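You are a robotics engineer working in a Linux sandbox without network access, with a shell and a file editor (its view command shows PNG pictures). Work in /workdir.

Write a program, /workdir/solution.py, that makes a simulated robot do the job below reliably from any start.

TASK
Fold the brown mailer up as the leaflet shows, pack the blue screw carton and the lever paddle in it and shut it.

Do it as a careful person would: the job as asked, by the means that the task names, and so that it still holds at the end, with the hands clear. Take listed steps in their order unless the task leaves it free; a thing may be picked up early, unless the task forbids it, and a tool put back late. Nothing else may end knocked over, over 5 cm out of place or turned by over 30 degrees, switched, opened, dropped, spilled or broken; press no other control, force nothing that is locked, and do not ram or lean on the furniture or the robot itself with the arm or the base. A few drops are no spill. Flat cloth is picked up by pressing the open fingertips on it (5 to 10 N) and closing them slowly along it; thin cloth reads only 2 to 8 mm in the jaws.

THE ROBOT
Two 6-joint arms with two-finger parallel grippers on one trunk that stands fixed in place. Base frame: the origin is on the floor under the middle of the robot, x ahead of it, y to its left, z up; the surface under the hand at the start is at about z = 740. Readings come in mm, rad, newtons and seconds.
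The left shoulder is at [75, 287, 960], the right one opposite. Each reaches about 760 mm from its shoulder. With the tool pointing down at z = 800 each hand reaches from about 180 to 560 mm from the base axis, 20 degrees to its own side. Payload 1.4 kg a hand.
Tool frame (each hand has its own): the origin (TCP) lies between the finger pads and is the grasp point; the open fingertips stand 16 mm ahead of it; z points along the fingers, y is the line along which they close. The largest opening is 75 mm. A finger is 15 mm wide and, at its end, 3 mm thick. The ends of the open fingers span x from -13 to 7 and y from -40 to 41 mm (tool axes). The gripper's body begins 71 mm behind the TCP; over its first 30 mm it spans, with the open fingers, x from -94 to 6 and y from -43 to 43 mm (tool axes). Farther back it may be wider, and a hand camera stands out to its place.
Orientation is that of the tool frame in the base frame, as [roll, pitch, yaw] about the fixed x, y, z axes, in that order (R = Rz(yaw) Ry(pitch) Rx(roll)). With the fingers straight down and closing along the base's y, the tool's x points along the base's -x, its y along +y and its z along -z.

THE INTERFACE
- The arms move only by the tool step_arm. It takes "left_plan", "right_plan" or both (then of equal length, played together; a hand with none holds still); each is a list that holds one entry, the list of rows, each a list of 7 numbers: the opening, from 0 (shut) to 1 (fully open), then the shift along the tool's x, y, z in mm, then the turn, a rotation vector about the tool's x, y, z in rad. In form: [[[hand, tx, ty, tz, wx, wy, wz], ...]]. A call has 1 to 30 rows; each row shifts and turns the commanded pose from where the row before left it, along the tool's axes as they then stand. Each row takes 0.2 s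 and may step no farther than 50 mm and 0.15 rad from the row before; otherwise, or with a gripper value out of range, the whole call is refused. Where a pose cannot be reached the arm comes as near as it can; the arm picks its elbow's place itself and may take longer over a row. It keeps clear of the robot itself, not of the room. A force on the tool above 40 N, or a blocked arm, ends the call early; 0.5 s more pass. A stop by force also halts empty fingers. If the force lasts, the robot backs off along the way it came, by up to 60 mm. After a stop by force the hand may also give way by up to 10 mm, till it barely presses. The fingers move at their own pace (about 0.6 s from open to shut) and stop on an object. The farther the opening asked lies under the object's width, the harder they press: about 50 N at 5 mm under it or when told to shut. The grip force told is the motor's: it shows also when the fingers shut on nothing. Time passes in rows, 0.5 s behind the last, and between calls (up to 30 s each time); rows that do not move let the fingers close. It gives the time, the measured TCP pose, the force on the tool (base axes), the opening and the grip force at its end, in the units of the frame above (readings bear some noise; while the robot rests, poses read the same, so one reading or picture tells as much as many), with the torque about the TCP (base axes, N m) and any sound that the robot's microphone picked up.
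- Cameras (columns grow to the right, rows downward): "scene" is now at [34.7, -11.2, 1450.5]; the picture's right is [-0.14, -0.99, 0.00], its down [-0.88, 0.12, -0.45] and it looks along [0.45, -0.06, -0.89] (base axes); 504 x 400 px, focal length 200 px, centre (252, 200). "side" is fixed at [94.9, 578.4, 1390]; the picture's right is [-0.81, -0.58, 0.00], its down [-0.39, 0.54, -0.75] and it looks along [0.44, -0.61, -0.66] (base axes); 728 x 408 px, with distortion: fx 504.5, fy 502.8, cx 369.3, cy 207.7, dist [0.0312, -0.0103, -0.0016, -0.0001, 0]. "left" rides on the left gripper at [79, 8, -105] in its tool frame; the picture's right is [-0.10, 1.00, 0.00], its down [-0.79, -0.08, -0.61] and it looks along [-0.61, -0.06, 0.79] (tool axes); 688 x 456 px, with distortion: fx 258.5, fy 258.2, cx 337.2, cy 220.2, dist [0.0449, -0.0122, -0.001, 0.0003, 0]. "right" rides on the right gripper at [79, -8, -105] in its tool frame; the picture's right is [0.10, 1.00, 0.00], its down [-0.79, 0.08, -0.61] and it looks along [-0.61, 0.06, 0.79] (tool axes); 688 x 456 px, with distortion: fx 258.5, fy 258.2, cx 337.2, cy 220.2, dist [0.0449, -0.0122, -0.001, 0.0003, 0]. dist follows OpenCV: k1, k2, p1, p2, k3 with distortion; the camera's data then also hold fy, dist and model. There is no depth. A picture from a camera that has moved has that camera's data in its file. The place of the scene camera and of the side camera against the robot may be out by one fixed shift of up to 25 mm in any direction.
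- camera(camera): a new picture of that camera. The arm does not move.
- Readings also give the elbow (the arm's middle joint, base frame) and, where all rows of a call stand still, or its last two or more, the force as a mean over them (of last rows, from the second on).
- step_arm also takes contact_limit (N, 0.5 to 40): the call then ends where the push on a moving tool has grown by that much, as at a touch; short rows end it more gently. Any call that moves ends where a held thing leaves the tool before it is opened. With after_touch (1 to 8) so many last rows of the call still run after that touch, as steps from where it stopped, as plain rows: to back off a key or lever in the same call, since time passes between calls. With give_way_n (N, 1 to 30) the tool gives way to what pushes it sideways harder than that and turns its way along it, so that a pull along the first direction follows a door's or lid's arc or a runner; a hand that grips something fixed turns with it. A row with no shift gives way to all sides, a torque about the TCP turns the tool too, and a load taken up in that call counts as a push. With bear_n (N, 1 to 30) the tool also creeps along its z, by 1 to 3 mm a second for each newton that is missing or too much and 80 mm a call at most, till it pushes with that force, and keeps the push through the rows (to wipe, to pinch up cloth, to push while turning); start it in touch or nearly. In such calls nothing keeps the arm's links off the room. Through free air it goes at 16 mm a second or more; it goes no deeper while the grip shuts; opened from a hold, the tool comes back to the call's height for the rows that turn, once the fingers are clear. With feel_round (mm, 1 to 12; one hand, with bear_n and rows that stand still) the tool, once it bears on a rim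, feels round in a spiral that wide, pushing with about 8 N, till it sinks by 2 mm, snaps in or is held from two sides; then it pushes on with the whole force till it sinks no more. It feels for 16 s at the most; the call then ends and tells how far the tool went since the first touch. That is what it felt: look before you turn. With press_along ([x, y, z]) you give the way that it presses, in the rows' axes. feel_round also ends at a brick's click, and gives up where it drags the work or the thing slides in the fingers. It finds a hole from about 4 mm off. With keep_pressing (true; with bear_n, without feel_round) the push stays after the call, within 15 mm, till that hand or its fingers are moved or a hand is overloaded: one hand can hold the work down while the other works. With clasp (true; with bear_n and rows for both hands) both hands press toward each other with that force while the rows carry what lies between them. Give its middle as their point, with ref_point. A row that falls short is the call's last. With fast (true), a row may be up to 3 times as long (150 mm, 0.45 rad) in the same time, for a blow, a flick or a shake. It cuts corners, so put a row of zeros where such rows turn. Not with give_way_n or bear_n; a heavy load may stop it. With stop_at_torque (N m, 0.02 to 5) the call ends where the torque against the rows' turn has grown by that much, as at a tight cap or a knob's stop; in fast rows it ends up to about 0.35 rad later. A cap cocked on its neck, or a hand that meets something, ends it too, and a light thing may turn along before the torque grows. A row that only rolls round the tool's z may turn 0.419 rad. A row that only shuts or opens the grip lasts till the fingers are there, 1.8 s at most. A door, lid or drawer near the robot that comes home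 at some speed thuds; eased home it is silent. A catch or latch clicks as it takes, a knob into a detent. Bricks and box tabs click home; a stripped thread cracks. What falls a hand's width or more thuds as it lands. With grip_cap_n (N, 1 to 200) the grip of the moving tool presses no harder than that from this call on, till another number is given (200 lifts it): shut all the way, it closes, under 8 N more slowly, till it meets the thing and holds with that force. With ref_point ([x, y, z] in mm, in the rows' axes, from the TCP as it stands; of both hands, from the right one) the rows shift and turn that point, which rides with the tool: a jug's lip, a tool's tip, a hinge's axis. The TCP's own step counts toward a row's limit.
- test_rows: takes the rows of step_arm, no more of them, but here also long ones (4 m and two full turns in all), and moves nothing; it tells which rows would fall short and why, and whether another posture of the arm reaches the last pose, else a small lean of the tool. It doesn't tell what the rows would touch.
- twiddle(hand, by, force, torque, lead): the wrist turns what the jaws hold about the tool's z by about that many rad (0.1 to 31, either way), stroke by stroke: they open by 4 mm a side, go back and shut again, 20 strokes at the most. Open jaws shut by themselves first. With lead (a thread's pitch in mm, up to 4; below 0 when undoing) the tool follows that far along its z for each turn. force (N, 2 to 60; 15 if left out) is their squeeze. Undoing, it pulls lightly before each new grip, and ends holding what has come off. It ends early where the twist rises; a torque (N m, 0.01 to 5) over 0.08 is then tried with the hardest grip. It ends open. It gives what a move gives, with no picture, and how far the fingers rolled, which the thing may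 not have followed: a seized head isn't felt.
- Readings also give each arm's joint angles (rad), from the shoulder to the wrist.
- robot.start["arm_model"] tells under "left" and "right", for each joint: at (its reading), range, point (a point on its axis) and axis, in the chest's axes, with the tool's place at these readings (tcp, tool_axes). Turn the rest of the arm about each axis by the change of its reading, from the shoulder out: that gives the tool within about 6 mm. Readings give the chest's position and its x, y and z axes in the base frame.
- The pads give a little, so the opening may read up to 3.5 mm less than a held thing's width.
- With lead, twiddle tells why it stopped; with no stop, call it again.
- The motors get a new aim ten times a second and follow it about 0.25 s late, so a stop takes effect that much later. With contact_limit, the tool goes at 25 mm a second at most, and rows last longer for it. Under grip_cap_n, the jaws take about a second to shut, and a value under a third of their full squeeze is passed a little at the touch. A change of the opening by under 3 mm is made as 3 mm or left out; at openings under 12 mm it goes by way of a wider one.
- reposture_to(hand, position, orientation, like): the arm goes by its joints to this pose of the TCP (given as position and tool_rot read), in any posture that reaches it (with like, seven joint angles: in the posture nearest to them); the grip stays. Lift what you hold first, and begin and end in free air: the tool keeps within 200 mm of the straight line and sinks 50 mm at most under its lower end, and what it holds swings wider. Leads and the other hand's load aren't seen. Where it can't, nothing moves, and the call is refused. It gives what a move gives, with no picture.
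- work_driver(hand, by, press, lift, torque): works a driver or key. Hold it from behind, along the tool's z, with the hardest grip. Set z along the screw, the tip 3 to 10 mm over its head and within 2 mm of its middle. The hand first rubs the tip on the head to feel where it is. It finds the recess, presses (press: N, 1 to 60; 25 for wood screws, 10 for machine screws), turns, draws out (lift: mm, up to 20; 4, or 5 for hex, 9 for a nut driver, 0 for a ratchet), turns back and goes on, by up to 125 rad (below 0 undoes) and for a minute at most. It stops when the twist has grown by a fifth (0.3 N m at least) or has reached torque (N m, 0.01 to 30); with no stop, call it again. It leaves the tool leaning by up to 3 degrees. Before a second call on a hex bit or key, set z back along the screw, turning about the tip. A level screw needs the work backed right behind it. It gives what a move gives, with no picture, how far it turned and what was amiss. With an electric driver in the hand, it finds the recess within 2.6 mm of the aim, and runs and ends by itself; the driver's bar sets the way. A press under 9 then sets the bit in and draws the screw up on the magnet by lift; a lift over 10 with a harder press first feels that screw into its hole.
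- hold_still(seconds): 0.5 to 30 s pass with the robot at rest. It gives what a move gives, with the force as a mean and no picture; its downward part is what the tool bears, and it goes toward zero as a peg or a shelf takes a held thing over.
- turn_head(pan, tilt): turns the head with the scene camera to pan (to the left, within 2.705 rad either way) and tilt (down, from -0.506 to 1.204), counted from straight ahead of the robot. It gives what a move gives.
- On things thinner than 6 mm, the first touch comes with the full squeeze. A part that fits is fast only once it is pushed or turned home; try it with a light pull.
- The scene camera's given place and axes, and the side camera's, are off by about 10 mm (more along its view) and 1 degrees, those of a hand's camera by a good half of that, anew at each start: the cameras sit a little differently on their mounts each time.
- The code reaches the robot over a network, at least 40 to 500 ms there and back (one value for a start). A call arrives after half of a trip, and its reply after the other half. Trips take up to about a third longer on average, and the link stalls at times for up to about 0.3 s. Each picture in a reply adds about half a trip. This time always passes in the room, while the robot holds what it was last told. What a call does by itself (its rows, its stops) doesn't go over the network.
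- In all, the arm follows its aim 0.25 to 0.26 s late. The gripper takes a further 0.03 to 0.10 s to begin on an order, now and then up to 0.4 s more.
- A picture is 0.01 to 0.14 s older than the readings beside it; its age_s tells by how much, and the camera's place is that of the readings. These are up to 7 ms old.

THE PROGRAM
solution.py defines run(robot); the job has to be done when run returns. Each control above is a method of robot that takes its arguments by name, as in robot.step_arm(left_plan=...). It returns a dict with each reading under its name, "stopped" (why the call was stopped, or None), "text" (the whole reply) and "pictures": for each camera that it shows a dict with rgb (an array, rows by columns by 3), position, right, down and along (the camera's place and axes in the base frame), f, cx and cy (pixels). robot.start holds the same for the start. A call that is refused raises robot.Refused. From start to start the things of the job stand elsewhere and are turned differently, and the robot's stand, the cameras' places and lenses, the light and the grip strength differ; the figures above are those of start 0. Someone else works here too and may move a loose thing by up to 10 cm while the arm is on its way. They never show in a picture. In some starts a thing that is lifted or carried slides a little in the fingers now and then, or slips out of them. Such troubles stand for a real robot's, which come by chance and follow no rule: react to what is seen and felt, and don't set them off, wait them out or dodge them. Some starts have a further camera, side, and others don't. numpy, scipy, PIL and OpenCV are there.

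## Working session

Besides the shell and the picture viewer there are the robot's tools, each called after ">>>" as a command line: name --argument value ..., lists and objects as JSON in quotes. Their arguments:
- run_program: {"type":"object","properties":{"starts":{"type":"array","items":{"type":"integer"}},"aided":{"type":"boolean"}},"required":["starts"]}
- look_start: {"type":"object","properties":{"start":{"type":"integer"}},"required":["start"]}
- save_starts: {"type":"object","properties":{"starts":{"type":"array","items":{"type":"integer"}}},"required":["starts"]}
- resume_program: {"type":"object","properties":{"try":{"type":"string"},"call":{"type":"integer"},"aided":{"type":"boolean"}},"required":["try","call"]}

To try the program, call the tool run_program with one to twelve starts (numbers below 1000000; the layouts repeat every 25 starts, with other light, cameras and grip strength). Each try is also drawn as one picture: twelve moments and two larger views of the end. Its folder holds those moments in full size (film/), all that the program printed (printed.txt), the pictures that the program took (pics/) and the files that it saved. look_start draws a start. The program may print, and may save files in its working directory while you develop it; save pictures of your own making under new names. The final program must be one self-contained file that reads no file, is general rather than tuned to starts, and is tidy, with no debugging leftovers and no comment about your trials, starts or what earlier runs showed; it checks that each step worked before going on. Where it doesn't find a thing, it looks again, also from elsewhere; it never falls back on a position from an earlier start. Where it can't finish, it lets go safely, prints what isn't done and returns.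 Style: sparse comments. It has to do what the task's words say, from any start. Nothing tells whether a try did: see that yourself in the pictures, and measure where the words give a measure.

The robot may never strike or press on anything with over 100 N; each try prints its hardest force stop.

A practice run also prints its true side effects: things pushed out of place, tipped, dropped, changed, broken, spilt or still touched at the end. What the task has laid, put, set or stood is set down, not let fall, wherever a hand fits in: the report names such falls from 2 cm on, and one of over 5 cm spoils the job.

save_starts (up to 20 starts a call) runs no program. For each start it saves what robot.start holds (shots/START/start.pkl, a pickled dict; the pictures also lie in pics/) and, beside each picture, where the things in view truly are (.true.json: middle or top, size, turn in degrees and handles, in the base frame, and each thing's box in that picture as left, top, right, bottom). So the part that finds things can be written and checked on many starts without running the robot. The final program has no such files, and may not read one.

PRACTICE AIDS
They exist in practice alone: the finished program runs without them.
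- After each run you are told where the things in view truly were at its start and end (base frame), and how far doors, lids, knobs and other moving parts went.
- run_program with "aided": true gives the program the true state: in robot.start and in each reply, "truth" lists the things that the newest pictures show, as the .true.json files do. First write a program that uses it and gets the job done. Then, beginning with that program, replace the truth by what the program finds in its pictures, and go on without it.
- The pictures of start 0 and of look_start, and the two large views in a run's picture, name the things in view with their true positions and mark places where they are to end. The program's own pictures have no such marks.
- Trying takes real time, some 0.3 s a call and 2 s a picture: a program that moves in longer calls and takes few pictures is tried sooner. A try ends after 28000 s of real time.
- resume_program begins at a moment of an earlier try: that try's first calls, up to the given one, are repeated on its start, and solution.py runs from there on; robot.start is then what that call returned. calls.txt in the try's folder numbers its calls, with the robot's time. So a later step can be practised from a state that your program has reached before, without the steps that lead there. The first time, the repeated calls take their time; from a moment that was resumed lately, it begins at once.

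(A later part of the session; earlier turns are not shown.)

```bash
cd /workdir && sed -n 300,710p dev/p5_job.py
```

```text
        """The jaws draw the tabs over their slots and slacken, and the rim is pressed down until the tabs click."""
        s, clicks = -arm.side, self.clicks
        for _ in range(5):
            u, _, z = apply(inv(fork.frame), arm.tip()[:3, 3])
            wide = max(arm.opening, 26)
            self.trace(arm, fork, [(u - wide / 2, z, 0, wide, 49, 33, 0, -8), (u - wide / 2, z + 5, 0, wide, 47, 33, 0, 0),
                                   (-10, z + 3, 0, 14, 46, 31, 0, 0)], step=6, grip_cap_n=200)
            self.jaws({arm: 0})
            dbg('shut', arm, fork.frame)
            for load in LATCH_LOADS:
                if self.clicks == clicks:
                    self.press_rim(arm, fork, *load, 0, 2)
            if self.clicks > clicks:
                self.press_rim(arm, fork, *LATCH_LOADS[-1], 0, 2)
                fixed = {"back": 90, "front": 89, ("back ear", s): 90, ("front ear", s): 90, ("outer", s): 89.6, ("rim", s): 86, ("inner", s): 93}
                self.angles.update(fixed)
                self.slack -= set(fixed)
                return
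        raise Failed("the tabs do not click home")

    def clamp_side(self, arm):
        """Takes the finished side wall between the jaws and holds the mailer down by it."""
        s = -arm.side
        T = self.at(s * 89.5, 0, 30, 0, 24)
        self.travel({arm: [raised(arm.goal, max(0, TABLE + 100 - arm.goal[2, 3])), raised(T, 70)]}, grips={arm: [0.5]}, grip_cap_n=200)
        self.move({arm: T}, step=18, free=False)
        self.jaws({arm: 0}, grip_cap_n=25)
        self.bear(arm, 16)

    def fold_ears(self, arm):
        s, holder = -arm.side, self.arm_at(-arm.side)
        self.steady(holder)
        self.observe({"back": 8, "lid": 8})
        self.fold_ear(arm, s, 1)
        self.angles["back ear", s] = 88
        self.observe({"back": 12})
        self.turn_ear(arm, s)
        self.angles["front ear", s] = 82
        shot(self, arm)
        self.release(holder, 110)
        self.park()
        self.observe({"back": 12, "lid": 8})
        return True

    def close_right(self):
        arm, holder = self.right, self.left
        fresh = ("outer", 1) not in self.angles
        if fresh:
            self.steady(holder)
            self.lift_side(arm)
            self.release(holder, 110)
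        self.right_wall(holder, 1, np.clip(90 - self.angles["back"], 4, 40))
        self.jaws({holder: 0}, grip_cap_n=30)
        self.bear(holder, 16)
        self.angles["back"] = 90
        self.observe({"back": 8})
        if fresh:
            self.right_wall(arm, -1, 6)
            self.let_go(arm)
            self.observe()
        fork = self.roll_side(arm)
        self.unhand(holder, 0.25)  # a back wall that leans in keeps the rim up
        self.latch(arm, fork)
        self.let_go(arm, 0.55, 90)
        self.rise(holder, 90)
        self.observe()
        return True

    def close_left(self):
        arm, holder = self.left, self.right
        self.clamp_side(holder)
        self.observe()
        self.lift_side(arm)
        self.latch(arm, self.roll_side(arm))
        self.let_go(arm, 0.55, 90)
        self.let_go(holder, 0.55, 90)
        self.park()
        self.observe({"lid": 10, "tuck": 10})
        return True


# How far the back (1) and front (-1) walls tend to lean outward, in degrees.
SAG = {1: 14, -1: 5}

# For each stroke: how many stations to go back by, then stations of the fingertip's height, angle and radius
# with the azimuth, lean and heading of the fingers.
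EAR_PATHS = {
    1: [(0, [(15, -66, 64, 95, 44, -10), (15, -46, 36, 95, 44, -10), (17, -12, 28, 95, 46, -12), (22, 32, 25, 88, 50, -18), (27, 76, 26, 78, 53, -24)]),
        (4, [(28, 6, 56, 88, 50, 88), (28, 22, 33, 88, 50, 88), (28, 60, 26, 85, 50, 85), (26, 90, 26, 75, 50, 80), (22, 118, 26, 60, 50, 75),
             (18, 140, 27, 50, 48, 75), (15, 158, 29, 42, 46, 68)])],
    -1: [(4, [(14, -75, 48, 48, 36, 60), (14, -45, 35, 48, 36, 60), (16, -12, 29, 50, 40, 60), (18, 32, 26, 60, 45, 60), (18, 76, 26, 75, 44, 60),
              (15, 118, 28, 92, 36, 60), (12, 156, 30, 120, 27, 60)])],
}

# The inner fingertip's way round a side wall's crease: u, z, lean, jaw width, pitch, along, push along u and z.
ROLL = [(160, 8, -52, 0, 20, 10, 0, 0), (108, 3, -52, 0, 20, 10, -0.8, 0), (97, 21, -52, 0, 22, 10, -0.5, 0.5),
        (75, 44, -46, 0, 30, 15, -0.7, 0.9), (42, 73, -38, 0, 40, 22, -1.3, 0.7), (42, 73, -38, 50, 40, 22, -1.3, 0.7),
        (2, 86, -32, 50, 46, 28, -2, 0), (-21, 85, -26, 50, 48, 30, -2, -1.2), (-36, 75, -22, 50, 48, 30, -1, -2.5),
        (-36, 62, -18, 48, 48, 30, 0, -3), (-40, 45, -10, 54, 48, 30, 0, -3), (-42, 30, -3, 62, 48, 32, 0, -2),
        (-42, 21, 0, 66, 49, 33, 0, -4)]
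RAIL = np.array([4, 0, -87])
# Loads on the rim: down, inward, outward at the fingertips, and the jaws' width.
RIM_LOADS = [(12, 0, 0, 66), (20, 4, 0, 66), (23, 11, 0, 66), (23, 11, 0, 66), (20, 5, 4, 50)]
LATCH_LOADS = [(8, 0, 0), (16, 2, 2), (23, 5, 3)]


# ---------------------------------------------------------------- the two items

class Packer(Sides):
    def grasp_pose(self, arm, item, place, choices):
        """How this hand takes the item across its width, or None; a choice is a skew, a pitch and a roll."""
        for skew, pitch, roll in choices:
            for flip in sorted((0, 180), key=lambda a: abs(wrap(yaw_of(place) + a - arm.bearing(place[:3, 3])))):
                toward = np.sign(wrap(arm.bearing(place[:3, 3]) - yaw_of(place) - flip))
                T = place @ pose([item.hold, 0, 5 + 0.3 * roll], facing(flip + toward * skew, pitch, toward * roll))
                if arm.reaches(T) and arm.reaches(raised(T, 25)):
                    return T

    def pick(self, item, place, choices):
        """Looks again from just above the item and takes it; gives the hand and its pose in the item's frame."""
        arm = self.arm_at(np.sign(place[1, 3]))
        for _ in range(4):
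            T = self.grasp_pose(arm, item, place, choices)
            if T is None:
                raise Failed(f"the {item.name} is out of reach")
            self.travel({arm: arm.above(T, 80)}, grips={arm: [1]}, grip_cap_n=200)
            before, (x, y) = place, place[:2, 3]
            place = search_item(self.look(arm), item, (x - 110, x + 110), (y - 110, y + 110))
            if place is None:
                raise Failed(f"the {item.name} is no longer where it was")
            if gap(before, place)[0] < 14:
                break
        T = self.grasp_pose(arm, item, place, choices)
        if T is None:
            raise Failed(f"the {item.name} is out of reach")
        self.move({arm: raised(T, 24)}, step=18, exact=2.5)
        self.move({arm: T}, step=8, free=False)
        self.jaws({arm: 0}, grip_cap_n=item.squeeze)
        if DRY[0]: arm.opening = item.width
        dbg('picked', arm, place)
        if not 12 < arm.opening < item.width + 12:
            raise Failed(f"the jaws missed the {item.name}")
        return arm, inv(place) @ arm.tip()

    def put(self, arm, item, T, over):
        """Carries the held item low through the poses in over, sets it down at T and lets go."""
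        self.move({arm: raised(arm.goal, 18)}, step=9, free=False, carrying=True)
        self.travel({arm: over}, carrying=True)
        self.move({arm: raised(T, 25)}, step=18, free=False, exact=3, carrying=True)
        self.follow({arm: [raised(T, h) for h in (17, 10, 5, 2, 0)]}, rest=2)
        dbg('set', arm, None)
        self.let_go(arm, min(1, (arm.opening + 14) / 75), 95)

    def swept(self):
        """Points of the table that the mailer or the hands will pass over while it is folded."""
        turned, square = self.turned(self.lid_side()), self.square()
        body = EDGE_POINTS[EDGE_POINTS[:, 1] < 130]
        shares = np.linspace(0, 1, 10)
        return np.concatenate([apply(between(self.box, turned, t), EDGE_POINTS[::3]) for t in shares]
                              + [apply(between(turned, square, t), body[::3]) for t in shares]
                              + [square[:3, 3] + np.mgrid[-70:81:15, -300:301:15, 0:1].reshape(3, -1).T])

    def clear_away(self, item):
        """Moves an item that lies in the way, or is awkward to reach, to the side."""
        place, swept = self.find_item(item), self.swept()
        side = np.sign(place[1, 3])

        def handy(P, room):
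            return np.linalg.norm(swept - P[:3, 3], axis=1).min() > room and self.grasp_pose(self.arm_at(side), item, P, PLAIN) is not None

        if handy(place, 55):
            return True
        spots = [flat(x, side * y, 0) for x in np.arange(max(330, self.edge + 70), self.edge + 400, 20) for y in range(300, 500, 20)]
        spot = next(P for P in sorted(spots, key=lambda P: np.hypot(P[0, 3] - 400, abs(P[1, 3]) - 460)) if handy(P, 75))
        arm, grip = self.pick(item, place, PLAIN + SLANTED)
        goals = [spot @ pose(R=about(UP, a)) @ grip for a in range(0, 360, 15)]
        goal = min(filter(arm.reaches, goals), key=lambda G: abs(yaw_of(G @ inv(pose(R=facing())))))
        self.put(arm, item, goal, [raised(goal, 28)])
        return handy(self.find_item(item), 50)

    def pack(self, item):
        least = self.empty.setdefault(item.name, self.filled()) + 450
        if self.filled() < least:
            place = self.find_item(item)
            if gap(place, self.box)[0] < 70:
                return True
            arm, grip = self.pick(item, place, PLAIN)
            goal = min((self.box @ pose([item.slot, 7, CARD], about(UP, a)) @ grip for a in (90, -90)), key=lambda G: gap(G, self.at(0, 0, 0))[1])
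            beside = pose(apply(self.box, [-arm.side * 200, -10, 28]), goal[:3, :3])
            self.put(arm, item, goal, [beside, raised(beside, 62), raised(goal, 85)])
            self.park(arm)
            self.observe()
        return self.filled() > least

    def filled(self):
        """How much of the mailer's floor is covered by something other than card (mm²)."""
        x, y = self.box[:2, 3]
        view = TopView(self.scene(), TABLE + 18, (x - 100, x + 100), (y - 100, y + 100), 2)
        inside = np.all(np.abs(apply(inv(self.box), view.points)[..., :2]) < (76, 48), -1)
        area = 4 * (inside & (view.tone < -0.25)).sum()
        note('filled', area)
        return area


PLAIN = [(0, pitch, roll) for pitch in (30, 20) for roll in (0, 6, 12)]
SLANTED = [(0, 8, 12), (15, 32, 12), (0, 42, 12), (15, 42, 15), (30, 42, 15), (0, 0, 0), (0, -15, 0), (0, -15, 12)]


# ---------------------------------------------------------------- the lid

class Job(Packer):
    def wing_fork(self, arm, along, pitch):
        s = -arm.side
        return Fork(arm, self.hinge(("wing", s), s * along), s, pitch)

    def take_lid(self, arm):
        """Pinches the lid and its flat wing from the side, which stands the lid upright."""
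        self.angles["lid"] = 0
        fork = self.wing_fork(arm, -28, -20)
        self.travel({arm: arm.near(fork(76, 16, -90, 75, along=10))}, grips={arm: [1]}, grip_cap_n=200)
        self.move({arm: fork(-14, 16, -90, 75)}, step=18, exact=2.5)
        dbg('astride', arm, fork.frame)
        widths = (66, 57, 48, 39, 30, 21, 12)
        self.follow({arm: [fork(-14, min(16, w / 2), -90, w) for w in widths]}, grips={arm: [w / 75 for w in widths]}, rest=0)
        self.jaws({arm: 0}, grip_cap_n=30)
        dbg('lid pinched', arm, fork.frame)
        arm.grasp = inv(self.lid()) @ arm.tip()

    def lid(self, angle=None):
        return self.box @ folded(self.angles if angle is None else {"back": 90, "lid": angle})["lid"]

    def swing_lid(self, arms, angle, weight=8):
        """Turns the lid to this angle by the hands that hold it."""
        steps = np.linspace(self.angles["lid"], angle, 3 + int(abs(angle - self.angles["lid"]) / 6))[1:]
        self.follow({arm: [self.lid(a) @ arm.grasp for a in steps] for arm in arms}, push={arm: down(weight) for arm in arms}, rest=2)
        self.angles = {**self.angles, "lid": angle}
        dbg('swung', arms[0], None)

    def fold_flap(self, arm, crease, start, end, stiffness):
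        """One finger pushes a flap of the lid round its crease, while the other passes behind the lid."""
        def station(angle, radius, width=56, push=1.0):
            c, s = np.cos(np.radians(angle)), np.sin(np.radians(angle))
            force = push * np.clip(20 + angle, 0, 29 + 0.4 * angle) * stiffness / radius
            return radius * c, radius * s, np.interp(angle, (0, 100), (-78, -90)), width, crease.pitch, 0, -s * force, c * force

        angle, radius, push = start - 26, 47, 1.0
        first = station(angle, radius, push=0)
        outside = crease(first[0] + 34, *first[1:4])
        self.travel({arm: [arm.near(outside @ pose([0, 0, -30])), outside]}, grips={arm: [56 / 75]}, grip_cap_n=200)
        self.move({arm: crease(*first[:4])}, step=18, exact=2.5)
        for _ in range(8):
            goal = min(angle + 34, end)
            self.trace(arm, crease, [station(angle, radius, push=push), station(goal, np.interp(goal, (0, 120), (46, 36)), push=push)], step=9)
            u, _, z = apply(inv(crease.frame), arm.tip()[:3, 3]) + [0, 0, 28]
            before, angle, radius = angle, np.degrees(np.arctan2(z, u)), np.hypot(u, z)
            dbg(f'arc {angle:.0f} {radius:.0f} {push:.1f}', arm, crease.frame)
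            push += 0.4 * (angle < before + 16)
            if angle > end - 12:
                return station(angle, radius)
        raise Failed("a flap of the lid does not fold")

    def fold_tuck(self, arm):
        crease = Fork(arm, self.hinge("tuck", -25), 1, 20)
        self.fold_flap(arm, crease, 22, 118, 2.5)
        self.leave_flap(arm, crease, 56)

    def fold_wing(self, arm):
        """Folds this hand's wing well in and keeps it between the jaws, against the lid."""
        crease = self.wing_fork(arm, -18, -17)
        last = self.fold_flap(arm, crease, 0, 118, 1.7)
        self.trace(arm, crease, [last, (-21, 28, -90, 31, -17, 0, -1.5, -1), (-24, 16, -90, 18, -17, 0, -1, 0), (-24, 7, -90, 9, -17, 0, 0, 0)], step=8)
        self.jaws({arm: 0}, grip_cap_n=22)
        dbg('wing in', arm, crease.frame)
        arm.grasp = inv(self.lid()) @ arm.goal

    def ridge(self, arm, elevation):
        return Fork(arm, self.lid(90 - elevation) @ CREASES["tuck"][0] @ pose([0, -30, 0]), 1, 15)

    def shut_lid(self, arm, holder):
        """Leads the tuck flap in behind the front wall and presses the lid home."""
        crease = self.ridge(arm, 47)
        T = crease(*RIDGE[0][:6])
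        self.travel({arm: [arm.near(arm.goal @ pose([0, 0, -30])), arm.eased(self.slant([150, 0, 200], 70, 45, 90)), arm.near(T @ pose([0, 0, -35]))]},
                    grips={arm: [RIDGE[0][3] / 75]}, grip_cap_n=200)
        self.move({arm: T}, step=15, exact=2)
        dbg('astride', arm, crease.frame)
        self.trace(arm, crease, RIDGE[:3], step=8)
        dbg('ridge', arm, crease.frame)
        self.trace(arm, crease, RIDGE[2:], step=8, rest=2)
        dbg('ridge', arm, crease.frame)
        T = arm.goal
        self.follow({arm: [arm.tip()]}, push={arm: 2.5 * T[:3, 2]})
        self.leave_flap(holder, self.wing_fork(holder, -18, -17), 23)
        self.travel({holder: [holder.near(holder.goal @ pose([0, 0, -30])), self.parked(holder)]})
        dbg('holder gone', arm, None)
        self.box = pose((arm.tip()[:3, 3] - T[:3, 3]) * [1, 1, 0]) @ self.box
        self.follow({arm: [self.ridge(arm, e)(*RIDGE[-1][:6]) for e in np.linspace(44, 18, 9)]}, push={arm: down(2.5)})
        dbg('entered', arm, None)
        T = arm.tip()
        finger = np.array([0, np.sign(T[:3, 1] @ self.box[:3, 1]), 0])
        spot, upright = apply(T, finger * arm.opening / 2), self.at(0, 0, 0, 90, 15, -6)

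        def on_finger(rows):
            path, pushes = [], []
            for place, width, share, weight in rows:
                R = between(T, upright, share)[:3, :3]
                force = -weight * (UP + 0.3 * (place[2] > TABLE + 72) * self.box[:3, 1])
                path.append(pose(place - R @ finger * width / 2, R))
                pushes.append(np.r_[force, np.cross(R @ finger * width / 2, force)])
            self.follow({arm: path}, push={arm: pushes}, grips={arm: [row[1] / 75 for row in rows]})
            dbg(f'on finger {np.round(apply(inv(self.box), apply(arm.tip(), finger * arm.opening / 2)))} {np.round(apply(inv(self.box), place))}', arm, None)

        on_finger([(spot, w, share, 3.5) for w, share in ((38, 0.12), (41, 0.27), (44, 0.42), (47, 0.56))])
        on_finger([(spot, w, share, 3.5) for w, share in ((52, 0.7), (58, 0.85), (64, 1), (70, 1))])
        home = spot - 4 * self.box[:3, 1] + (TABLE + 70 - spot[2]) * UP
        on_finger([(spot + (home - spot) * t, 70, 1, 5 + 3 * t) for t in (0.25, 0.5, 0.75, 1)])
        for force in (10, 18):
            T = raised(arm.tip(), -2)
            self.follow({arm: [T]}, push={arm: np.r_[-force * UP, np.cross(T[:3, :3] @ finger * 35, -force * UP)]}, rest=2)
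            dbg('press', arm, None)
        self.release(arm, 70)

    def leave_flap(self, arm, fork, width=30):
        arm.press = 0
        T = arm.tip()
        self.follow({arm: [T] * 3}, grips={arm: [arm.grip, width / 75]}, grip_cap_n=200)
        self.follow({arm: [pose(T[:3, 3] + d * fork.frame[:3, 0], T[:3, :3]) for d in (6, 14, 24, 36, 50, 70)]})
        dbg('left', arm, fork.frame)

    def fold_lid_flaps(self):
        left, right = self.arms
        self.take_lid(left)
        self.swing_lid([left], 25)
        left.press = 10
        self.observe()
        self.fold_tuck(right)
        self.move({right: right.eased(self.slant([170, 20, 200], 80, 45, 90))})
        self.swing_lid([left], -4)
        self.bear(left, 14)
        self.angles["tuck"] = 65
        self.observe()
        self.fold_wing(right)
        self.bear(right, 14)
        self.angles["wing", 1] = 172
        self.leave_flap(left, self.wing_fork(left, -28, -20))
        self.observe()
        self.fold_wing(left)
        self.leave_flap(right, self.wing_fork(right, -18, -17))
        self.angles.update({("wing", 1): 103, ("wing", -1): 172})
        self.observe()
        self.swing_lid([left], 43, 6)
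        self.observe()
        return True

    def close(self):
        self.shut_lid(self.right, self.left)
        self.angles.update({"lid": 90, "tuck": 88, ("wing", -1): 103})
        self.slack = set()
        self.park()
        self.observe()
        return True

    def recover(self):
        for arm in sorted(self.arms, key=lambda arm: arm.press):
            self.let_go(arm, min(1, arm.opening / 75 + 0.4), 110)
        self.park()
        self.observe(dict.fromkeys(self.slack, 15))

    def ensure(self, what, step, *arguments, tries=5):
        """Does a step again until it tells that it has worked."""
        for _ in range(tries):
            mark(self, what)
            try:
                if step(*arguments):
                    return
            except Failed as error:
                note('FAILED', what, error)
                self.recover()
        raise Failed(f"could not {what}")

    def steps(self):
        """The job in its order: what each step is called, what does it, and with what."""
        for _ in range(2):
            for item in (CARTON, PADDLE):
                yield f"move the {item.name} aside", self.clear_away, item
            yield "move the mailer within reach", self.draw_near
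        yield "lift the front wall", self.stand_front
        yield "turn the mailer sideways", self.bring, self.turned(self.lid_side())
        yield "lift the tuck flap", self.lift_tuck
        yield "raise the back wall", self.raise_back
        yield "raise the front wall", self.raise_front
        yield "turn the mailer square", self.bring, self.square()
        for arm in self.arms:
            yield f"fold the {arm.name} ears", self.fold_ears, arm
        yield "roll the right side", self.close_right
        yield "roll the left side", self.close_left
        for item in (CARTON, PADDLE):
            yield f"pack the {item.name}", self.pack, item
        yield "fold the wings and the tuck flap", self.fold_lid_flaps
        yield "shut the lid", self.close


# The same for the front fingertip round the tuck flap's crease, with the other fingertip ending on the lid.
RIDGE = [(32, 33, -136, 60, 15, 0, 0, 0), (16, 42, -136, 64, 15, 0, -1, 0.5), (1, 42, -134, 61, 15, 0, -3, 0),
         (-12, 38, -129, 50, 15, 0, -4.5, -0.5), (-22, 31, -123, 38, 15, 0, -4.5, 0.5)]
```

>>> run_program --starts '[0,1,2,4]' --aided true

```text
start 0: the program ran to its end; ended at 949 s after 507 calls; force stops 0; side effects: none; picture: runs/091_start0/film.png
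truly, at the start (base frame, mm): brown mailer middle [409.0, -14.0, 741.0], turned -60.0 degrees; blue screw carton middle [405.0, 286.0, 750.0], turned 154.0 degrees; brown mailer inside top [412.0, -12.0, 743.0], turned -60.0 degrees; lever paddle middle [397.0, -335.0, 748.0], turned -112.0 degrees; brown mailer right front ear middle [390.0, -157.0, 741.0], turned to -0.0 degrees (shut 90.0, open 0.0); brown mailer front wall middle [332.0, -58.0, 741.0], turned to 0.0 degrees (shut 90.0, open 0.0); brown mailer right outer wall middle [471.0, -124.0, 741.0], turned to -0.0 degrees (shut 90.0, open 0.0); brown mailer right wall top middle [489.0, -155.0, 741.0], turned to 0.0 degrees (shut 90.0, open 0.0); brown mailer left front ear middle [276.0, 42.0, 741.0], turned to -0.0 degrees (shut 90.0, open 0.0); brown mailer right inner wall middle [506.0, -185.0, 741.0], turned to 0.0 degrees (shut 90.0, open 0.0); brown mailer left wall top middle [329.0, 126.0, 741.0], turned to 0.0 degrees (shut 90.0, open 0.0); brown mailer left inner wall middle [311.0, 157.0, 741.0], turned to 0.0 degrees (shut 90.0, open 0.0); brown mailer left outer wall middle [346.0, 95.0, 741.0], turned to -0.0 degrees (shut 90.0, open 0.0); brown mailer left back ear middle [428.0, 129.0, 741.0], turned to 0.0 degrees (shut 90.0, open 0.0); brown mailer right back ear middle [542.0, -71.0, 741.0], turned to 0.0 degrees (shut 90.0, open 0.0); brown mailer back wall middle [486.0, 30.0, 741.0], turned to -0.0 degrees (shut 90.0, open 0.0)
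truly, at the end (base frame, mm): brown mailer middle [414.0, -13.0, 741.0], turned -78.0 degrees; blue screw carton middle [408.0, 21.0, 753.0], turned -169.0 degrees; brown mailer inside top [418.0, -12.0, 743.0], turned -78.0 degrees; lever paddle middle [416.0, -49.0, 751.0], turned -170.0 degrees; brown mailer right wall top middle [433.0, -101.0, 807.0], turned to 81.3 degrees (shut 90.0, open 0.0); brown mailer right front ear middle [402.0, -107.0, 773.0], turned to 89.5 degrees (shut 90.0, open 0.0); brown mailer right outer wall middle [434.0, -104.0, 774.0], turned to 89.6 degrees (shut 90.0, open 0.0); brown mailer left wall top middle [396.0, 76.0, 807.0], turned to 89.5 degrees (shut 90.0, open 0.0); brown mailer right inner wall middle [432.0, -97.0, 776.0], turned to 98.0 degrees (shut 90.0, open 0.0); brown mailer right lid wing middle [431.0, -87.0, 781.0], turned to 103.1 degrees (shut 90.0, open 0.0); brown mailer left outer wall middle [395.0, 79.0, 774.0], turned to 89.6 degrees (shut 90.0, open 0.0); brown mailer left front ear middle [365.0, 69.0, 773.0], turned to 89.5 degrees (shut 90.0, open 0.0); brown mailer left inner wall middle [397.0, 72.0, 775.0], turned to 89.9 degrees (shut 90.0, open 0.0); brown mailer right back ear middle [463.0, -95.0, 772.0], turned to 89.5 degrees (shut 90.0, open 0.0); brown mailer left back ear middle [426.0, 82.0, 772.0], turned to 89.5 degrees (shut 90.0, open 0.0)
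truly, parts that move: brown mailer right front ear turns from 90 (shut) to 0 (open) degrees: -0 at the start, -60.5 to 154.4 on the way, 89.5 at the end; brown mailer front wall turns from 90 (shut) to 0 (open) degrees: 0 at the start, 0 to 157.7 on the way, 89.3 at the end; brown mailer right outer wall turns from 90 (shut) to 0 (open) degrees: -0 at the start, -0.1 to 90.4 on the way, 89.6 at the end; brown mailer right wall top turns from 90 (shut) to 0 (open) degrees: 0 at the start, 0 to 82.8 on the way, 81.3 at the end; brown mailer left front ear turns from 90 (shut) to 0 (open) degrees: -0 at the start, -67.2 to 154 on the way, 89.5 at the end; brown mailer right inner wall turns from 90 (shut) to 0 (open) degrees: 0 at the start, 0 to 118.2 on the way, 98 at the end; brown mailer left wall top turns from 90 (shut) to 0 (open) degrees: 0 at the start, -0.1 to 92.9 on the way, 89.5 at the end; brown mailer left inner wall turns from 90 (shut) to 0 (open) degrees: 0 at the start, 0 to 108.4 on the way, 89.9 at the end

start 1: the program ran to its end; ended at 974 s after 475 calls; force stops 1, the hardest at 40 N; side effects: none; picture: runs/091_start1/film.png
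truly, at the start (base frame, mm): brown mailer middle [423.0, -30.0, 741.0], turned -71.0 degrees; blue screw carton middle [521.0, 347.0, 750.0], turned 57.0 degrees; brown mailer inside top [427.0, -29.0, 743.0], turned -71.0 degrees; lever paddle middle [348.0, -388.0, 748.0], turned -156.0 degrees; brown mailer right front ear middle [379.0, -168.0, 741.0], turned to -0.0 degrees (shut 90.0, open 0.0); brown mailer front wall middle [340.0, -60.0, 741.0], turned to 0.0 degrees (shut 90.0, open 0.0); brown mailer right outer wall middle [465.0, -149.0, 741.0], turned to -0.0 degrees (shut 90.0, open 0.0); brown mailer right wall top middle [477.0, -183.0, 741.0], turned to 0.0 degrees (shut 90.0, open 0.0); brown mailer left front ear middle [303.0, 49.0, 741.0], turned to -0.0 degrees (shut 90.0, open 0.0); brown mailer right inner wall middle [489.0, -216.0, 741.0], turned to 0.0 degrees (shut 90.0, open 0.0); brown mailer left outer wall middle [382.0, 89.0, 741.0], turned to -0.0 degrees (shut 90.0, open 0.0); brown mailer right back ear middle [544.0, -110.0, 741.0], turned to 0.0 degrees (shut 90.0, open 0.0); brown mailer back wall middle [508.0, -1.0, 741.0], turned to -0.0 degrees (shut 90.0, open 0.0); brown mailer left wall top middle [370.0, 122.0, 741.0], turned to 0.0 degrees (shut 90.0, open 0.0); brown mailer left back ear middle [468.0, 107.0, 741.0], turned to 0.0 degrees (shut 90.0, open 0.0); brown mailer left inner wall middle [358.0, 156.0, 741.0], turned to 0.0 degrees (shut 90.0, open 0.0)
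truly, at the end (base frame, mm): brown mailer middle [373.0, -10.0, 741.0], turned -75.0 degrees; blue screw carton middle [521.0, 347.0, 750.0], turned 57.0 degrees; brown mailer inside top [377.0, -9.0, 743.0], turned -75.0 degrees; lever paddle middle [348.0, -388.0, 748.0], turned -156.0 degrees; brown mailer left inner wall middle [322.0, 180.0, 742.0], turned to 0.3 degrees (shut 90.0, open 0.0); brown mailer left wall top middle [331.0, 146.0, 742.0], turned to -0.3 degrees (shut 90.0, open 0.0); brown mailer left lid wing middle [422.0, 113.0, 857.0], turned to 0.0 degrees (shut 90.0, open 0.0); brown mailer right front ear middle [365.0, -105.0, 773.0], turned to 89.5 degrees (shut 90.0, open 0.0); brown mailer right wall top middle [396.0, -97.0, 807.0], turned to 79.8 degrees (shut 90.0, open 0.0); brown mailer right outer wall middle [397.0, -100.0, 774.0], turned to 89.6 degrees (shut 90.0, open 0.0); brown mailer left outer wall middle [340.0, 112.0, 742.0], turned to 0.0 degrees (shut 90.0, open 0.0); brown mailer right inner wall middle [395.0, -94.0, 776.0], turned to 99.4 degrees (shut 90.0, open 0.0); brown mailer left back ear middle [380.0, 94.0, 773.0], turned to 69.3 degrees (shut 90.0, open 0.0); brown mailer right lid wing middle [478.0, -92.0, 857.0], turned to -0.2 degrees (shut 90.0, open 0.0); brown mailer left front ear middle [317.0, 72.0, 773.0], turned to 81.0 degrees (shut 90.0, open 0.0); brown mailer right back ear middle [428.0, -89.0, 773.0], turned to 89.5 degrees (shut 90.0, open 0.0)
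truly, parts that move: brown mailer right front ear turns from 90 (shut) to 0 (open) degrees: -0 at the start, -61 to 153.6 on the way, 89.5 at the end; brown mailer front wall turns from 90 (shut) to 0 (open) degrees: 0 at the start, 0 to 158 on the way, 88.6 at the end; brown mailer right outer wall turns from 90 (shut) to 0 (open) degrees: -0 at the start, -0.1 to 90.4 on the way, 89.6 at the end; brown mailer right wall top turns from 90 (shut) to 0 (open) degrees: 0 at the start, 0 to 84.4 on the way, 79.8 at the end; brown mailer left front ear turns from 90 (shut) to 0 (open) degrees: -0 at the start, -68.2 to 156 on the way, 81 at the end; brown mailer right inner wall turns from 90 (shut) to 0 (open) degrees: 0 at the start, 0 to 114.5 on the way, 99.4 at the end; brown mailer left outer wall turns from 90 (shut) to 0 (open) degrees: -0 at the start, -0.2 to 0.6 on the way, 0 at the end; brown mailer right back ear turns from 90 (shut) to 0 (open) degrees: 0 at the start, -35.7 to 158.2 on the way, 89.5 at the end

start 2: the program ran to its end; ended at 1276 s after 645 calls; force stops 1, the hardest at 40 N; side effects: none; picture: runs/091_start2/film.png
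truly, at the start (base frame, mm): brown mailer middle [396.0, -123.0, 741.0], turned -104.0 degrees; blue screw carton middle [472.0, 226.0, 750.0], turned 32.0 degrees; brown mailer inside top [400.0, -124.0, 743.0], turned -104.0 degrees; lever paddle middle [532.0, -405.0, 748.0], turned -69.0 degrees; brown mailer left front ear middle [339.0, 10.0, 741.0], turned to -0.0 degrees (shut 90.0, open 0.0); brown mailer left wall top middle [436.0, 34.0, 741.0], turned to 0.0 degrees (shut 90.0, open 0.0); brown mailer front wall middle [310.0, -101.0, 741.0], turned to 0.0 degrees (shut 90.0, open 0.0); brown mailer left outer wall middle [427.0, -1.0, 741.0], turned to -0.0 degrees (shut 90.0, open 0.0); brown mailer left inner wall middle [444.0, 68.0, 741.0], turned to 0.0 degrees (shut 90.0, open 0.0); brown mailer right inner wall middle [348.0, -314.0, 741.0], turned to 0.0 degrees (shut 90.0, open 0.0); brown mailer right wall top middle [356.0, -280.0, 741.0], turned to 0.0 degrees (shut 90.0, open 0.0); brown mailer left back ear middle [509.0, -33.0, 741.0], turned to 0.0 degrees (shut 90.0, open 0.0); brown mailer right outer wall middle [365.0, -245.0, 741.0], turned to -0.0 degrees (shut 90.0, open 0.0); brown mailer right front ear middle [283.0, -213.0, 741.0], turned to -0.0 degrees (shut 90.0, open 0.0); brown mailer back wall middle [482.0, -145.0, 741.0], turned to -0.0 degrees (shut 90.0, open 0.0); brown mailer right back ear middle [453.0, -256.0, 741.0], turned to 0.0 degrees (shut 90.0, open 0.0)
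truly, at the end (base frame, mm): brown mailer middle [436.0, 71.0, 741.0], turned -76.0 degrees; blue screw carton middle [420.0, 102.0, 753.0], turned 21.0 degrees; brown mailer inside top [440.0, 72.0, 743.0], turned -76.0 degrees; lever paddle middle [452.0, 35.0, 751.0], turned 15.0 degrees; brown mailer left lid wing middle [448.0, 155.0, 861.0], turned to 100.0 degrees (shut 90.0, open 0.0); brown mailer left wall top middle [414.0, 159.0, 807.0], turned to 89.8 degrees (shut 90.0, open 0.0); brown mailer left outer wall middle [413.0, 162.0, 774.0], turned to 89.6 degrees (shut 90.0, open 0.0); brown mailer left front ear middle [383.0, 151.0, 773.0], turned to 89.5 degrees (shut 90.0, open 0.0); brown mailer left inner wall middle [415.0, 155.0, 775.0], turned to 89.6 degrees (shut 90.0, open 0.0); brown mailer left back ear middle [445.0, 167.0, 773.0], turned to 89.5 degrees (shut 90.0, open 0.0); brown mailer tuck flap middle [462.0, 78.0, 927.0], turned to 66.7 degrees (shut 90.0, open 0.0); brown mailer lid middle [490.0, 85.0, 861.0], turned to 1.8 degrees (shut 90.0, open 0.0); brown mailer front wall middle [381.0, 58.0, 774.0], turned to 89.6 degrees (shut 90.0, open 0.0)
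truly, parts that move: brown mailer left front ear turns from 90 (shut) to 0 (open) degrees: -0 at the start, -61.8 to 153.1 on the way, 89.5 at the end; brown mailer left wall top turns from 90 (shut) to 0 (open) degrees: 0 at the start, -0.2 to 98.4 on the way, 89.8 at the end; brown mailer front wall turns from 90 (shut) to 0 (open) degrees: 0 at the start, 0 to 158.1 on the way, 89.6 at the end; brown mailer left outer wall turns from 90 (shut) to 0 (open) degrees: -0 at the start, -0.4 to 90.5 on the way, 89.6 at the end; brown mailer left inner wall turns from 90 (shut) to 0 (open) degrees: 0 at the start, 0 to 107.7 on the way, 89.6 at the end; brown mailer right inner wall turns from 90 (shut) to 0 (open) degrees: 0 at the start, 0 to 114.1 on the way, 94.1 at the end; brown mailer right wall top turns from 90 (shut) to 0 (open) degrees: 0 at the start, 0 to 86.8 on the way, 85.3 at the end; brown mailer left back ear turns from 90 (shut) to 0 (open) degrees: 0 at the start, -28.6 to 169.7 on the way, 89.5 at the end

start 4: the program ran to its end; ended at 823 s after 456 calls; force stops 0; side effects: none; picture: runs/091_start4/film.png
truly, at the start (base frame, mm): brown mailer middle [449.0, -25.0, 741.0], turned -133.0 degrees; blue screw carton middle [421.0, 287.0, 750.0], turned -122.0 degrees; brown mailer inside top [452.0, -28.0, 743.0], turned -133.0 degrees; lever paddle middle [425.0, -332.0, 748.0], turned -180.0 degrees; brown mailer front wall middle [384.0, 36.0, 741.0], turned to 0.0 degrees (shut 90.0, open 0.0); brown mailer right front ear middle [306.0, -49.0, 741.0], turned to -0.0 degrees (shut 90.0, open 0.0); brown mailer left front ear middle [464.0, 119.0, 741.0], turned to -0.0 degrees (shut 90.0, open 0.0); brown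 mailer right outer wall middle [363.0, -117.0, 741.0], turned to -0.0 degrees (shut 90.0, open 0.0); brown mailer left outer wall middle [535.0, 67.0, 741.0], turned to -0.0 degrees (shut 90.0, open 0.0); brown mailer right wall top middle [338.0, -143.0, 741.0], turned to 0.0 degrees (shut 90.0, open 0.0); brown mailer left wall top middle [560.0, 93.0, 741.0], turned to 0.0 degrees (shut 90.0, open 0.0); brown mailer right inner wall middle [314.0, -169.0, 741.0], turned to 0.0 degrees (shut 90.0, open 0.0); brown mailer back wall middle [514.0, -86.0, 741.0], turned to -0.0 degrees (shut 90.0, open 0.0); brown mailer left inner wall middle [584.0, 119.0, 741.0], turned to 0.0 degrees (shut 90.0, open 0.0); brown mailer right back ear middle [434.0, -169.0, 741.0], turned to 0.0 degrees (shut 90.0, open 0.0); brown mailer left back ear middle [591.0, -1.0, 741.0], turned to 0.0 degrees (shut 90.0, open 0.0)
truly, at the end (base frame, mm): brown mailer middle [412.0, -20.0, 741.0], turned -83.0 degrees; blue screw carton middle [399.0, 8.0, 753.0], turned -173.0 degrees; brown mailer inside top [416.0, -19.0, 743.0], turned -83.0 degrees; lever paddle middle [414.0, -59.0, 751.0], turned -175.0 degrees; brown mailer right wall top middle [423.0, -109.0, 807.0], turned to 84.3 degrees (shut 90.0, open 0.0); brown mailer right front ear middle [391.0, -113.0, 773.0], turned to 89.5 degrees (shut 90.0, open 0.0); brown mailer right outer wall middle [423.0, -113.0, 774.0], turned to 89.6 degrees (shut 90.0, open 0.0); brown mailer right inner wall middle [423.0, -106.0, 775.0], turned to 95.0 degrees (shut 90.0, open 0.0); brown mailer right lid wing middle [423.0, -96.0, 781.0], turned to 103.1 degrees (shut 90.0, open 0.0); brown mailer left wall top middle [400.0,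 70.0, 807.0], turned to 89.5 degrees (shut 90.0, open 0.0); brown mailer right back ear middle [454.0, -105.0, 772.0], turned to 89.5 degrees (shut 90.0, open 0.0); brown mailer left front ear middle [369.0, 65.0, 773.0], turned to 89.5 degrees (shut 90.0, open 0.0); brown mailer left outer wall middle [400.0, 73.0, 774.0], turned to 89.6 degrees (shut 90.0, open 0.0)
truly, parts that move: brown mailer front wall turns from 90 (shut) to 0 (open) degrees: 0 at the start, 0 to 157.8 on the way, 89.3 at the end; brown mailer right front ear turns from 90 (shut) to 0 (open) degrees: -0 at the start, -67.5 to 154.5 on the way, 89.5 at the end; brown mailer left front ear turns from 90 (shut) to 0 (open) degrees: -0 at the start, -61.1 to 155 on the way, 89.5 at the end; brown mailer right outer wall turns from 90 (shut) to 0 (open) degrees: -0 at the start, -0.1 to 90.4 on the way, 89.6 at the end; brown mailer left outer wall turns from 90 (shut) to 0 (open) degrees: -0 at the start, -0.4 to 90.5 on the way, 89.6 at the end; brown mailer right wall top turns from 90 (shut) to 0 (open) degrees: 0 at the start, 0 to 85.7 on the way, 84.3 at the end; brown mailer left wall top turns from 90 (shut) to 0 (open) degrees: 0 at the start, -0.4 to 95.6 on the way, 89.5 at the end; brown mailer right inner wall turns from 90 (shut) to 0 (open) degrees: 0 at the start, 0 to 112.1 on the way, 95 at the end
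```

```bash
cd /workdir && python b.py 4; python b.py 91_1 11-11 170 | head -60
```

```text
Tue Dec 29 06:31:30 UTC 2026
091_start4 [2@165 52] [3@185 52] [4@210 29] [5@253 81 -21] [6@292 91 81] [7@320 88 78] [8@385 90 82 66 84] [9@453 90 82 63 87] [10@563 86 94 90] [11@641 90 90 90 84] [12@670] [13@702] [14@783 172 103 69 42] [15@823 92 88 103 103]
091_start1 [2@204 67 x2] [3@232 67] [4@264 30] [5@312 83 -21] [6@362 93 83] [7@414 90 80 x2] [8@498 88 84 71 82 F1] [9@579 85 84 66 81] [10@704 84 95 90] 
  FAILED roll the left side left hand out of reach, approached as far as the arm can: row 6 (row 6: the arm would meet the robot's body; short by 8.0 mm
 
  FAILED roll the left side left hand out of reach, approached as far as the arm can: row 5 (row 5: the arm would meet the robot's body; short by 7.0 mm
 
  FAILED roll the left side left hand out of reach, approached as far as the arm can: row 5 (row 5: the arm would meet the robot's body; short by 10.0 m
 
  FAILED roll the left side left hand out of reach, approached as far as the arm can: row 4 (row 4: the arm would meet the robot's body; short by 3.0 mm
 
  FAILED roll the left side left hand out of reach, approached as far as the arm can: row 6 (row 6: the arm would meet the robot's body; short by 7.0 mm
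 
  ~~~~~~~~^^^^^^^
  File "/workdir/dev/p5_job.py", line 678, in ensure
  raise Failed(f"could not {what}")
  prog.Failed: could not roll the left side

091_start0 [2@209 60 x2] [3@230 60] [4@259 29] [5@303 82 -21] [6@344 92 82] [7@373 90 78] [8@443 90 82 66 81] [9@517 88 83 66 86] [10@642 82 97 90] [11@727 90 90 90 82] 
  FAILED pack the screw carton the jaws missed the screw carton
 [12@789 x2] [13@819] [14@908 172 103 60 42] [15@948 92 88 103 103]
091_start2 [2@158 55] [3@191 55] [4@222 26] [5@268 82 -21] [6@312 92 82] [7@343 87 78] [8@421 91 82 67 85] [9@498 90 82 66 82] [10@624 87 93 90] [11@706 90 89 90 86] [12@741] 
  FAILED pack the lever paddle the jaws missed the lever paddle
 [13@807 x2] 
  FAILED fold the wings and the tuck flap the left hand cannot reach [372.  58. 840.]
 
  FAILED fold the wings and the tuck flap the left hand cannot reach [346.  55. 842.]
 
  FAILED fold the wings and the tuck flap the right hand cannot reach [447. -90. 853.]
 [14@1229 100 103 67 3 x4] [15@1276 2 67 100 103 F1]
== roll the left side call 321 t 704.5
#328 obs err [-0.9  0.6] 0.6 moved [-2.1 -0.4] 0.3 share 56  | front=88
#330 obs err [-0.3  0.4] 0.2 moved [ 0.6 -0.2] -0.3 share 70  | 
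  [ 335 left hand out of reach, approached as far as the arm can : row 3 (row 3: the arm would meet the robot's body; short by 18.0 mm and 0.052 rad) ]
  [ 338 left hand out of reach, approached as far as the arm can : row 1 (row 1: the arm would meet the robot's body; short by 9.0 mm and 0.035 rad) ]
  [ 341 left hand out of reach, approached as far as the arm can : row 1 (row 1: the arm would meet the robot's body; short by 42.0 mm and 0.122 rad) ]
  [ 344 left hand out of reach, approached as far as the arm can : row 1 (row 1: the arm would meet the robot's body; short by 28.0 mm and 0.087 rad) ]
squeeze -2.5 49.5
  [ 347 left hand out of reach, approached as far as the arm can : row 1 (row 1: the arm would meet the robot's body; short by 16.0 mm and 0.122 rad) ]
#349 stroke | box 0 -0 1 |  | tip 15 1 6 off -7 1 -9 F -19 -7 -19 o0 g0
  [ 350 left hand out of reach, approached as far as the arm can : row 9 (row 9: the arm would meet the robot's body; short by 15.0 mm and 0.052 rad) ]
  [ 352 left hand out of reach, approached as far as the arm can : row 8 (row 8: the arm would meet the robot's body; short by 21.0 mm and 0.052 rad) ]
  [ 354 left hand out of reach, approached as far as the arm can : row 6 (row 6: the arm would meet the robot's body; short by 8.0 mm and 0.017 rad) ]
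FAILED roll the left side left hand out of reach, approached as far as the arm can: row 6 (row 6: the arm would meet the robot's body; short by 8.0 mm and 0.017 rad)
#361 obs err [0.  0.3] -0.5 moved [ 0.3 -0.1] 0.2 share 97 Lbe:70/69 Lfe:82/81 tuck flap:25/22 lid:-24/-21 | 
== roll the left side call 361 t 774.5
#368 obs err [-0.6  0.1] -0.4 moved [-0.6 -0.3] 0.1 share 76  | Rinner=97
#370 obs err [-0.3  0.1] -0.4 moved [0.2 0. ] -0.0 share 69  | 
  [ 373 left hand out of reach, approached as far as the arm can : row 3 (row 3: the arm would meet the robot's body; short by 16.0 mm and 0.052 rad) ]
  [ 376 left hand out of reach, approached as far as the arm can : row 1 (row 1: the arm would meet the robot's body; short by 13.0 mm and 0.035 rad) ]
  [ 378 left hand out of reach, approached as far as the arm can : row 3 (row 3: the arm would meet the robot's body; short by 8.0 mm and 0.017 rad) ]
  [ 380 left hand out of reach, approached as far as the arm can : row 5 (row 5: the arm would meet the robot's body; short by 7.0 mm and 0.017 rad) ]
FAILED roll the left side left hand out of reach, approached as far as the arm can: row 5 (row 5: the arm would meet the robot's body; short by 7.0 mm and 0.017 rad)
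#387 obs err [-0.1  0.1] -0.3 moved [0.2 0. ] 0.1 share 98 Lbe:70/69 Lfe:82/81 tuck flap:24/22 lid:-23/-21 | Rrim=82
== roll the left side call 387 t 821.0
#394 obs err [-0.7  0.7] 0.0 moved [ 0.2 -0.6] 0.3 share 74  | 
#396 obs err [-0.4  0.7] -0.0 moved [ 0.3 -0. ] -0.1 share 67  | 
  [ 400 left hand out of reach, approached as far as the arm can : row 2 (row 2: the arm would meet the robot's body; short by 7.0 mm and 0.017 rad) ]
  [ 403 left hand out of reach, approached as far as the arm can : row 1 (row 1: the arm would meet the robot's body; short by 25.0 mm and 0.087 rad) ]
  [ 405 left hand out of reach, approached as far as the arm can : row 2 (row 2: the arm would meet the robot's body; short by 5.0 mm and 0.017 rad) ]
  [ 407 left hand out of reach, approached as far as the arm can : row 5 (row 5: the arm would meet the robot's body; short by 10.0 mm and 0.035 rad) ]
FAILED roll the left side left hand out of reach, approached as far as the arm can: row 5 (row 5: the arm would meet the robot's body; short by 10.0 mm and 0.035 rad)
#414 obs err [-0.4  0.7] 0.1 moved [-0.  0.] 0.2 share 99 Lbe:70/69 Lfe:82/81 tuck flap:25/22 lid:-24/-21 | 
== roll the left side call 414 t 868.4
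#421 obs err [-0.1  0.2] -0.6 moved [-0.7 -0.3] 0.3 share 75  | Rinner=99
#423 obs err [0.2 0.2] -0.6 moved [0.3 0. ] -0.1 share 69  | 
  [ 426 left hand out of reach, approached as far as the arm can : row 2 (row 2: the arm would meet the robot's body; short by 9.0 mm and 0.017 rad) ]
  [ 428 left hand out of reach, approached as far as the arm can : row 5 (row 5: the arm would meet the robot's body; short by 8.0 mm and 0.035 rad) ]
  [ 431 left hand out of reach, approached as far as the arm can : row 1 (row 1: the arm would meet the robot's body; short by 12.0 mm and 0.035 rad) ]
  [ 433 left hand out of reach, approached as far as the arm can : row 4 (row 4: the arm would meet the robot's body; short by 11.0 mm and 0.035 rad) ]
  [ 436 left hand out of reach, approached as far as the arm can : row 1 (row 1: the arm would meet the robot's body; short by 12.0 mm and 0.035 rad) ]
  [ 438 left hand out of reach, approached as far as the arm can : row 3 (row 3: the arm would meet the robot's body; short by 5.0 mm and 0.017 rad) ]
  [ 440 left hand out of reach, approached as far as the arm can : row 4 (row 4: the arm would meet the robot's body; short by 3.0 mm and 0.017 rad) ]
FAILED roll the left side left hand out of reach, approached as far as the arm can: row 4 (row 4: the arm would meet the robot's body; short by 3.0 mm and 0.017 rad)
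#447 obs err [-0.1  0. ] -0.5 moved [-0.3 -0.2] 0.1 share 98 Lbe:71/69 Lfe:82/81 tuck flap:25/22 lid:-24/-21 | Rrim=80
== roll the left side call 447 t 924.1
#454 obs err [-0.6  0.4] -0.3 moved [-1.7 -0.4] 0.2 share 76  | 
#456 obs err [-0.3  0.5] -0.3 moved [0.3 0.1] 0.0 share 69  | 
  [ 459 left hand out of reach, approached as far as the arm can : row 2 (row 2: the arm would meet the robot's body; short by 13.0 mm and 0.035 rad) ]
  [ 461 left hand out of reach, approached as far as the arm can : row 5 (row 5: the arm would meet the robot's body; short by 5.0 mm and 0.017 rad) ]
  [ 464 left hand out of reach, approached as far as the arm can : row 1 (row 1: the arm would meet the robot's body; short by 40.0 mm and 0.122 rad) ]
  [ 466 left hand out of reach, approached as far as the arm can : row 2 (row 2: the arm would meet the robot's body; short by 9.0 mm and 0.035 rad) ]
  [ 468 left hand out of reach, approached as far as the arm can : row 6 (row 6: the arm would meet the robot's body; short by 7.0 mm and 0.017 rad) ]
FAILED roll the left side left hand out of reach, approached as far as the arm can: row 6 (row 6: the arm would meet the robot's body; short by 7.0 mm and 0.017 rad)
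#475 obs err [-0.4  0.2] -0.1 moved [-0.1 -0.3] 0.2 share 97 Lbe:69/69 Lfe:82/81 tuck flap:24/22 lid:-23/-21 | 
Traceback (most recent call last):
  File "/workdir/dev/harness.py", line 71, in run
    try: f(robot)
         ~^^^^^^^
  File "solution.py", line 6, in run
```

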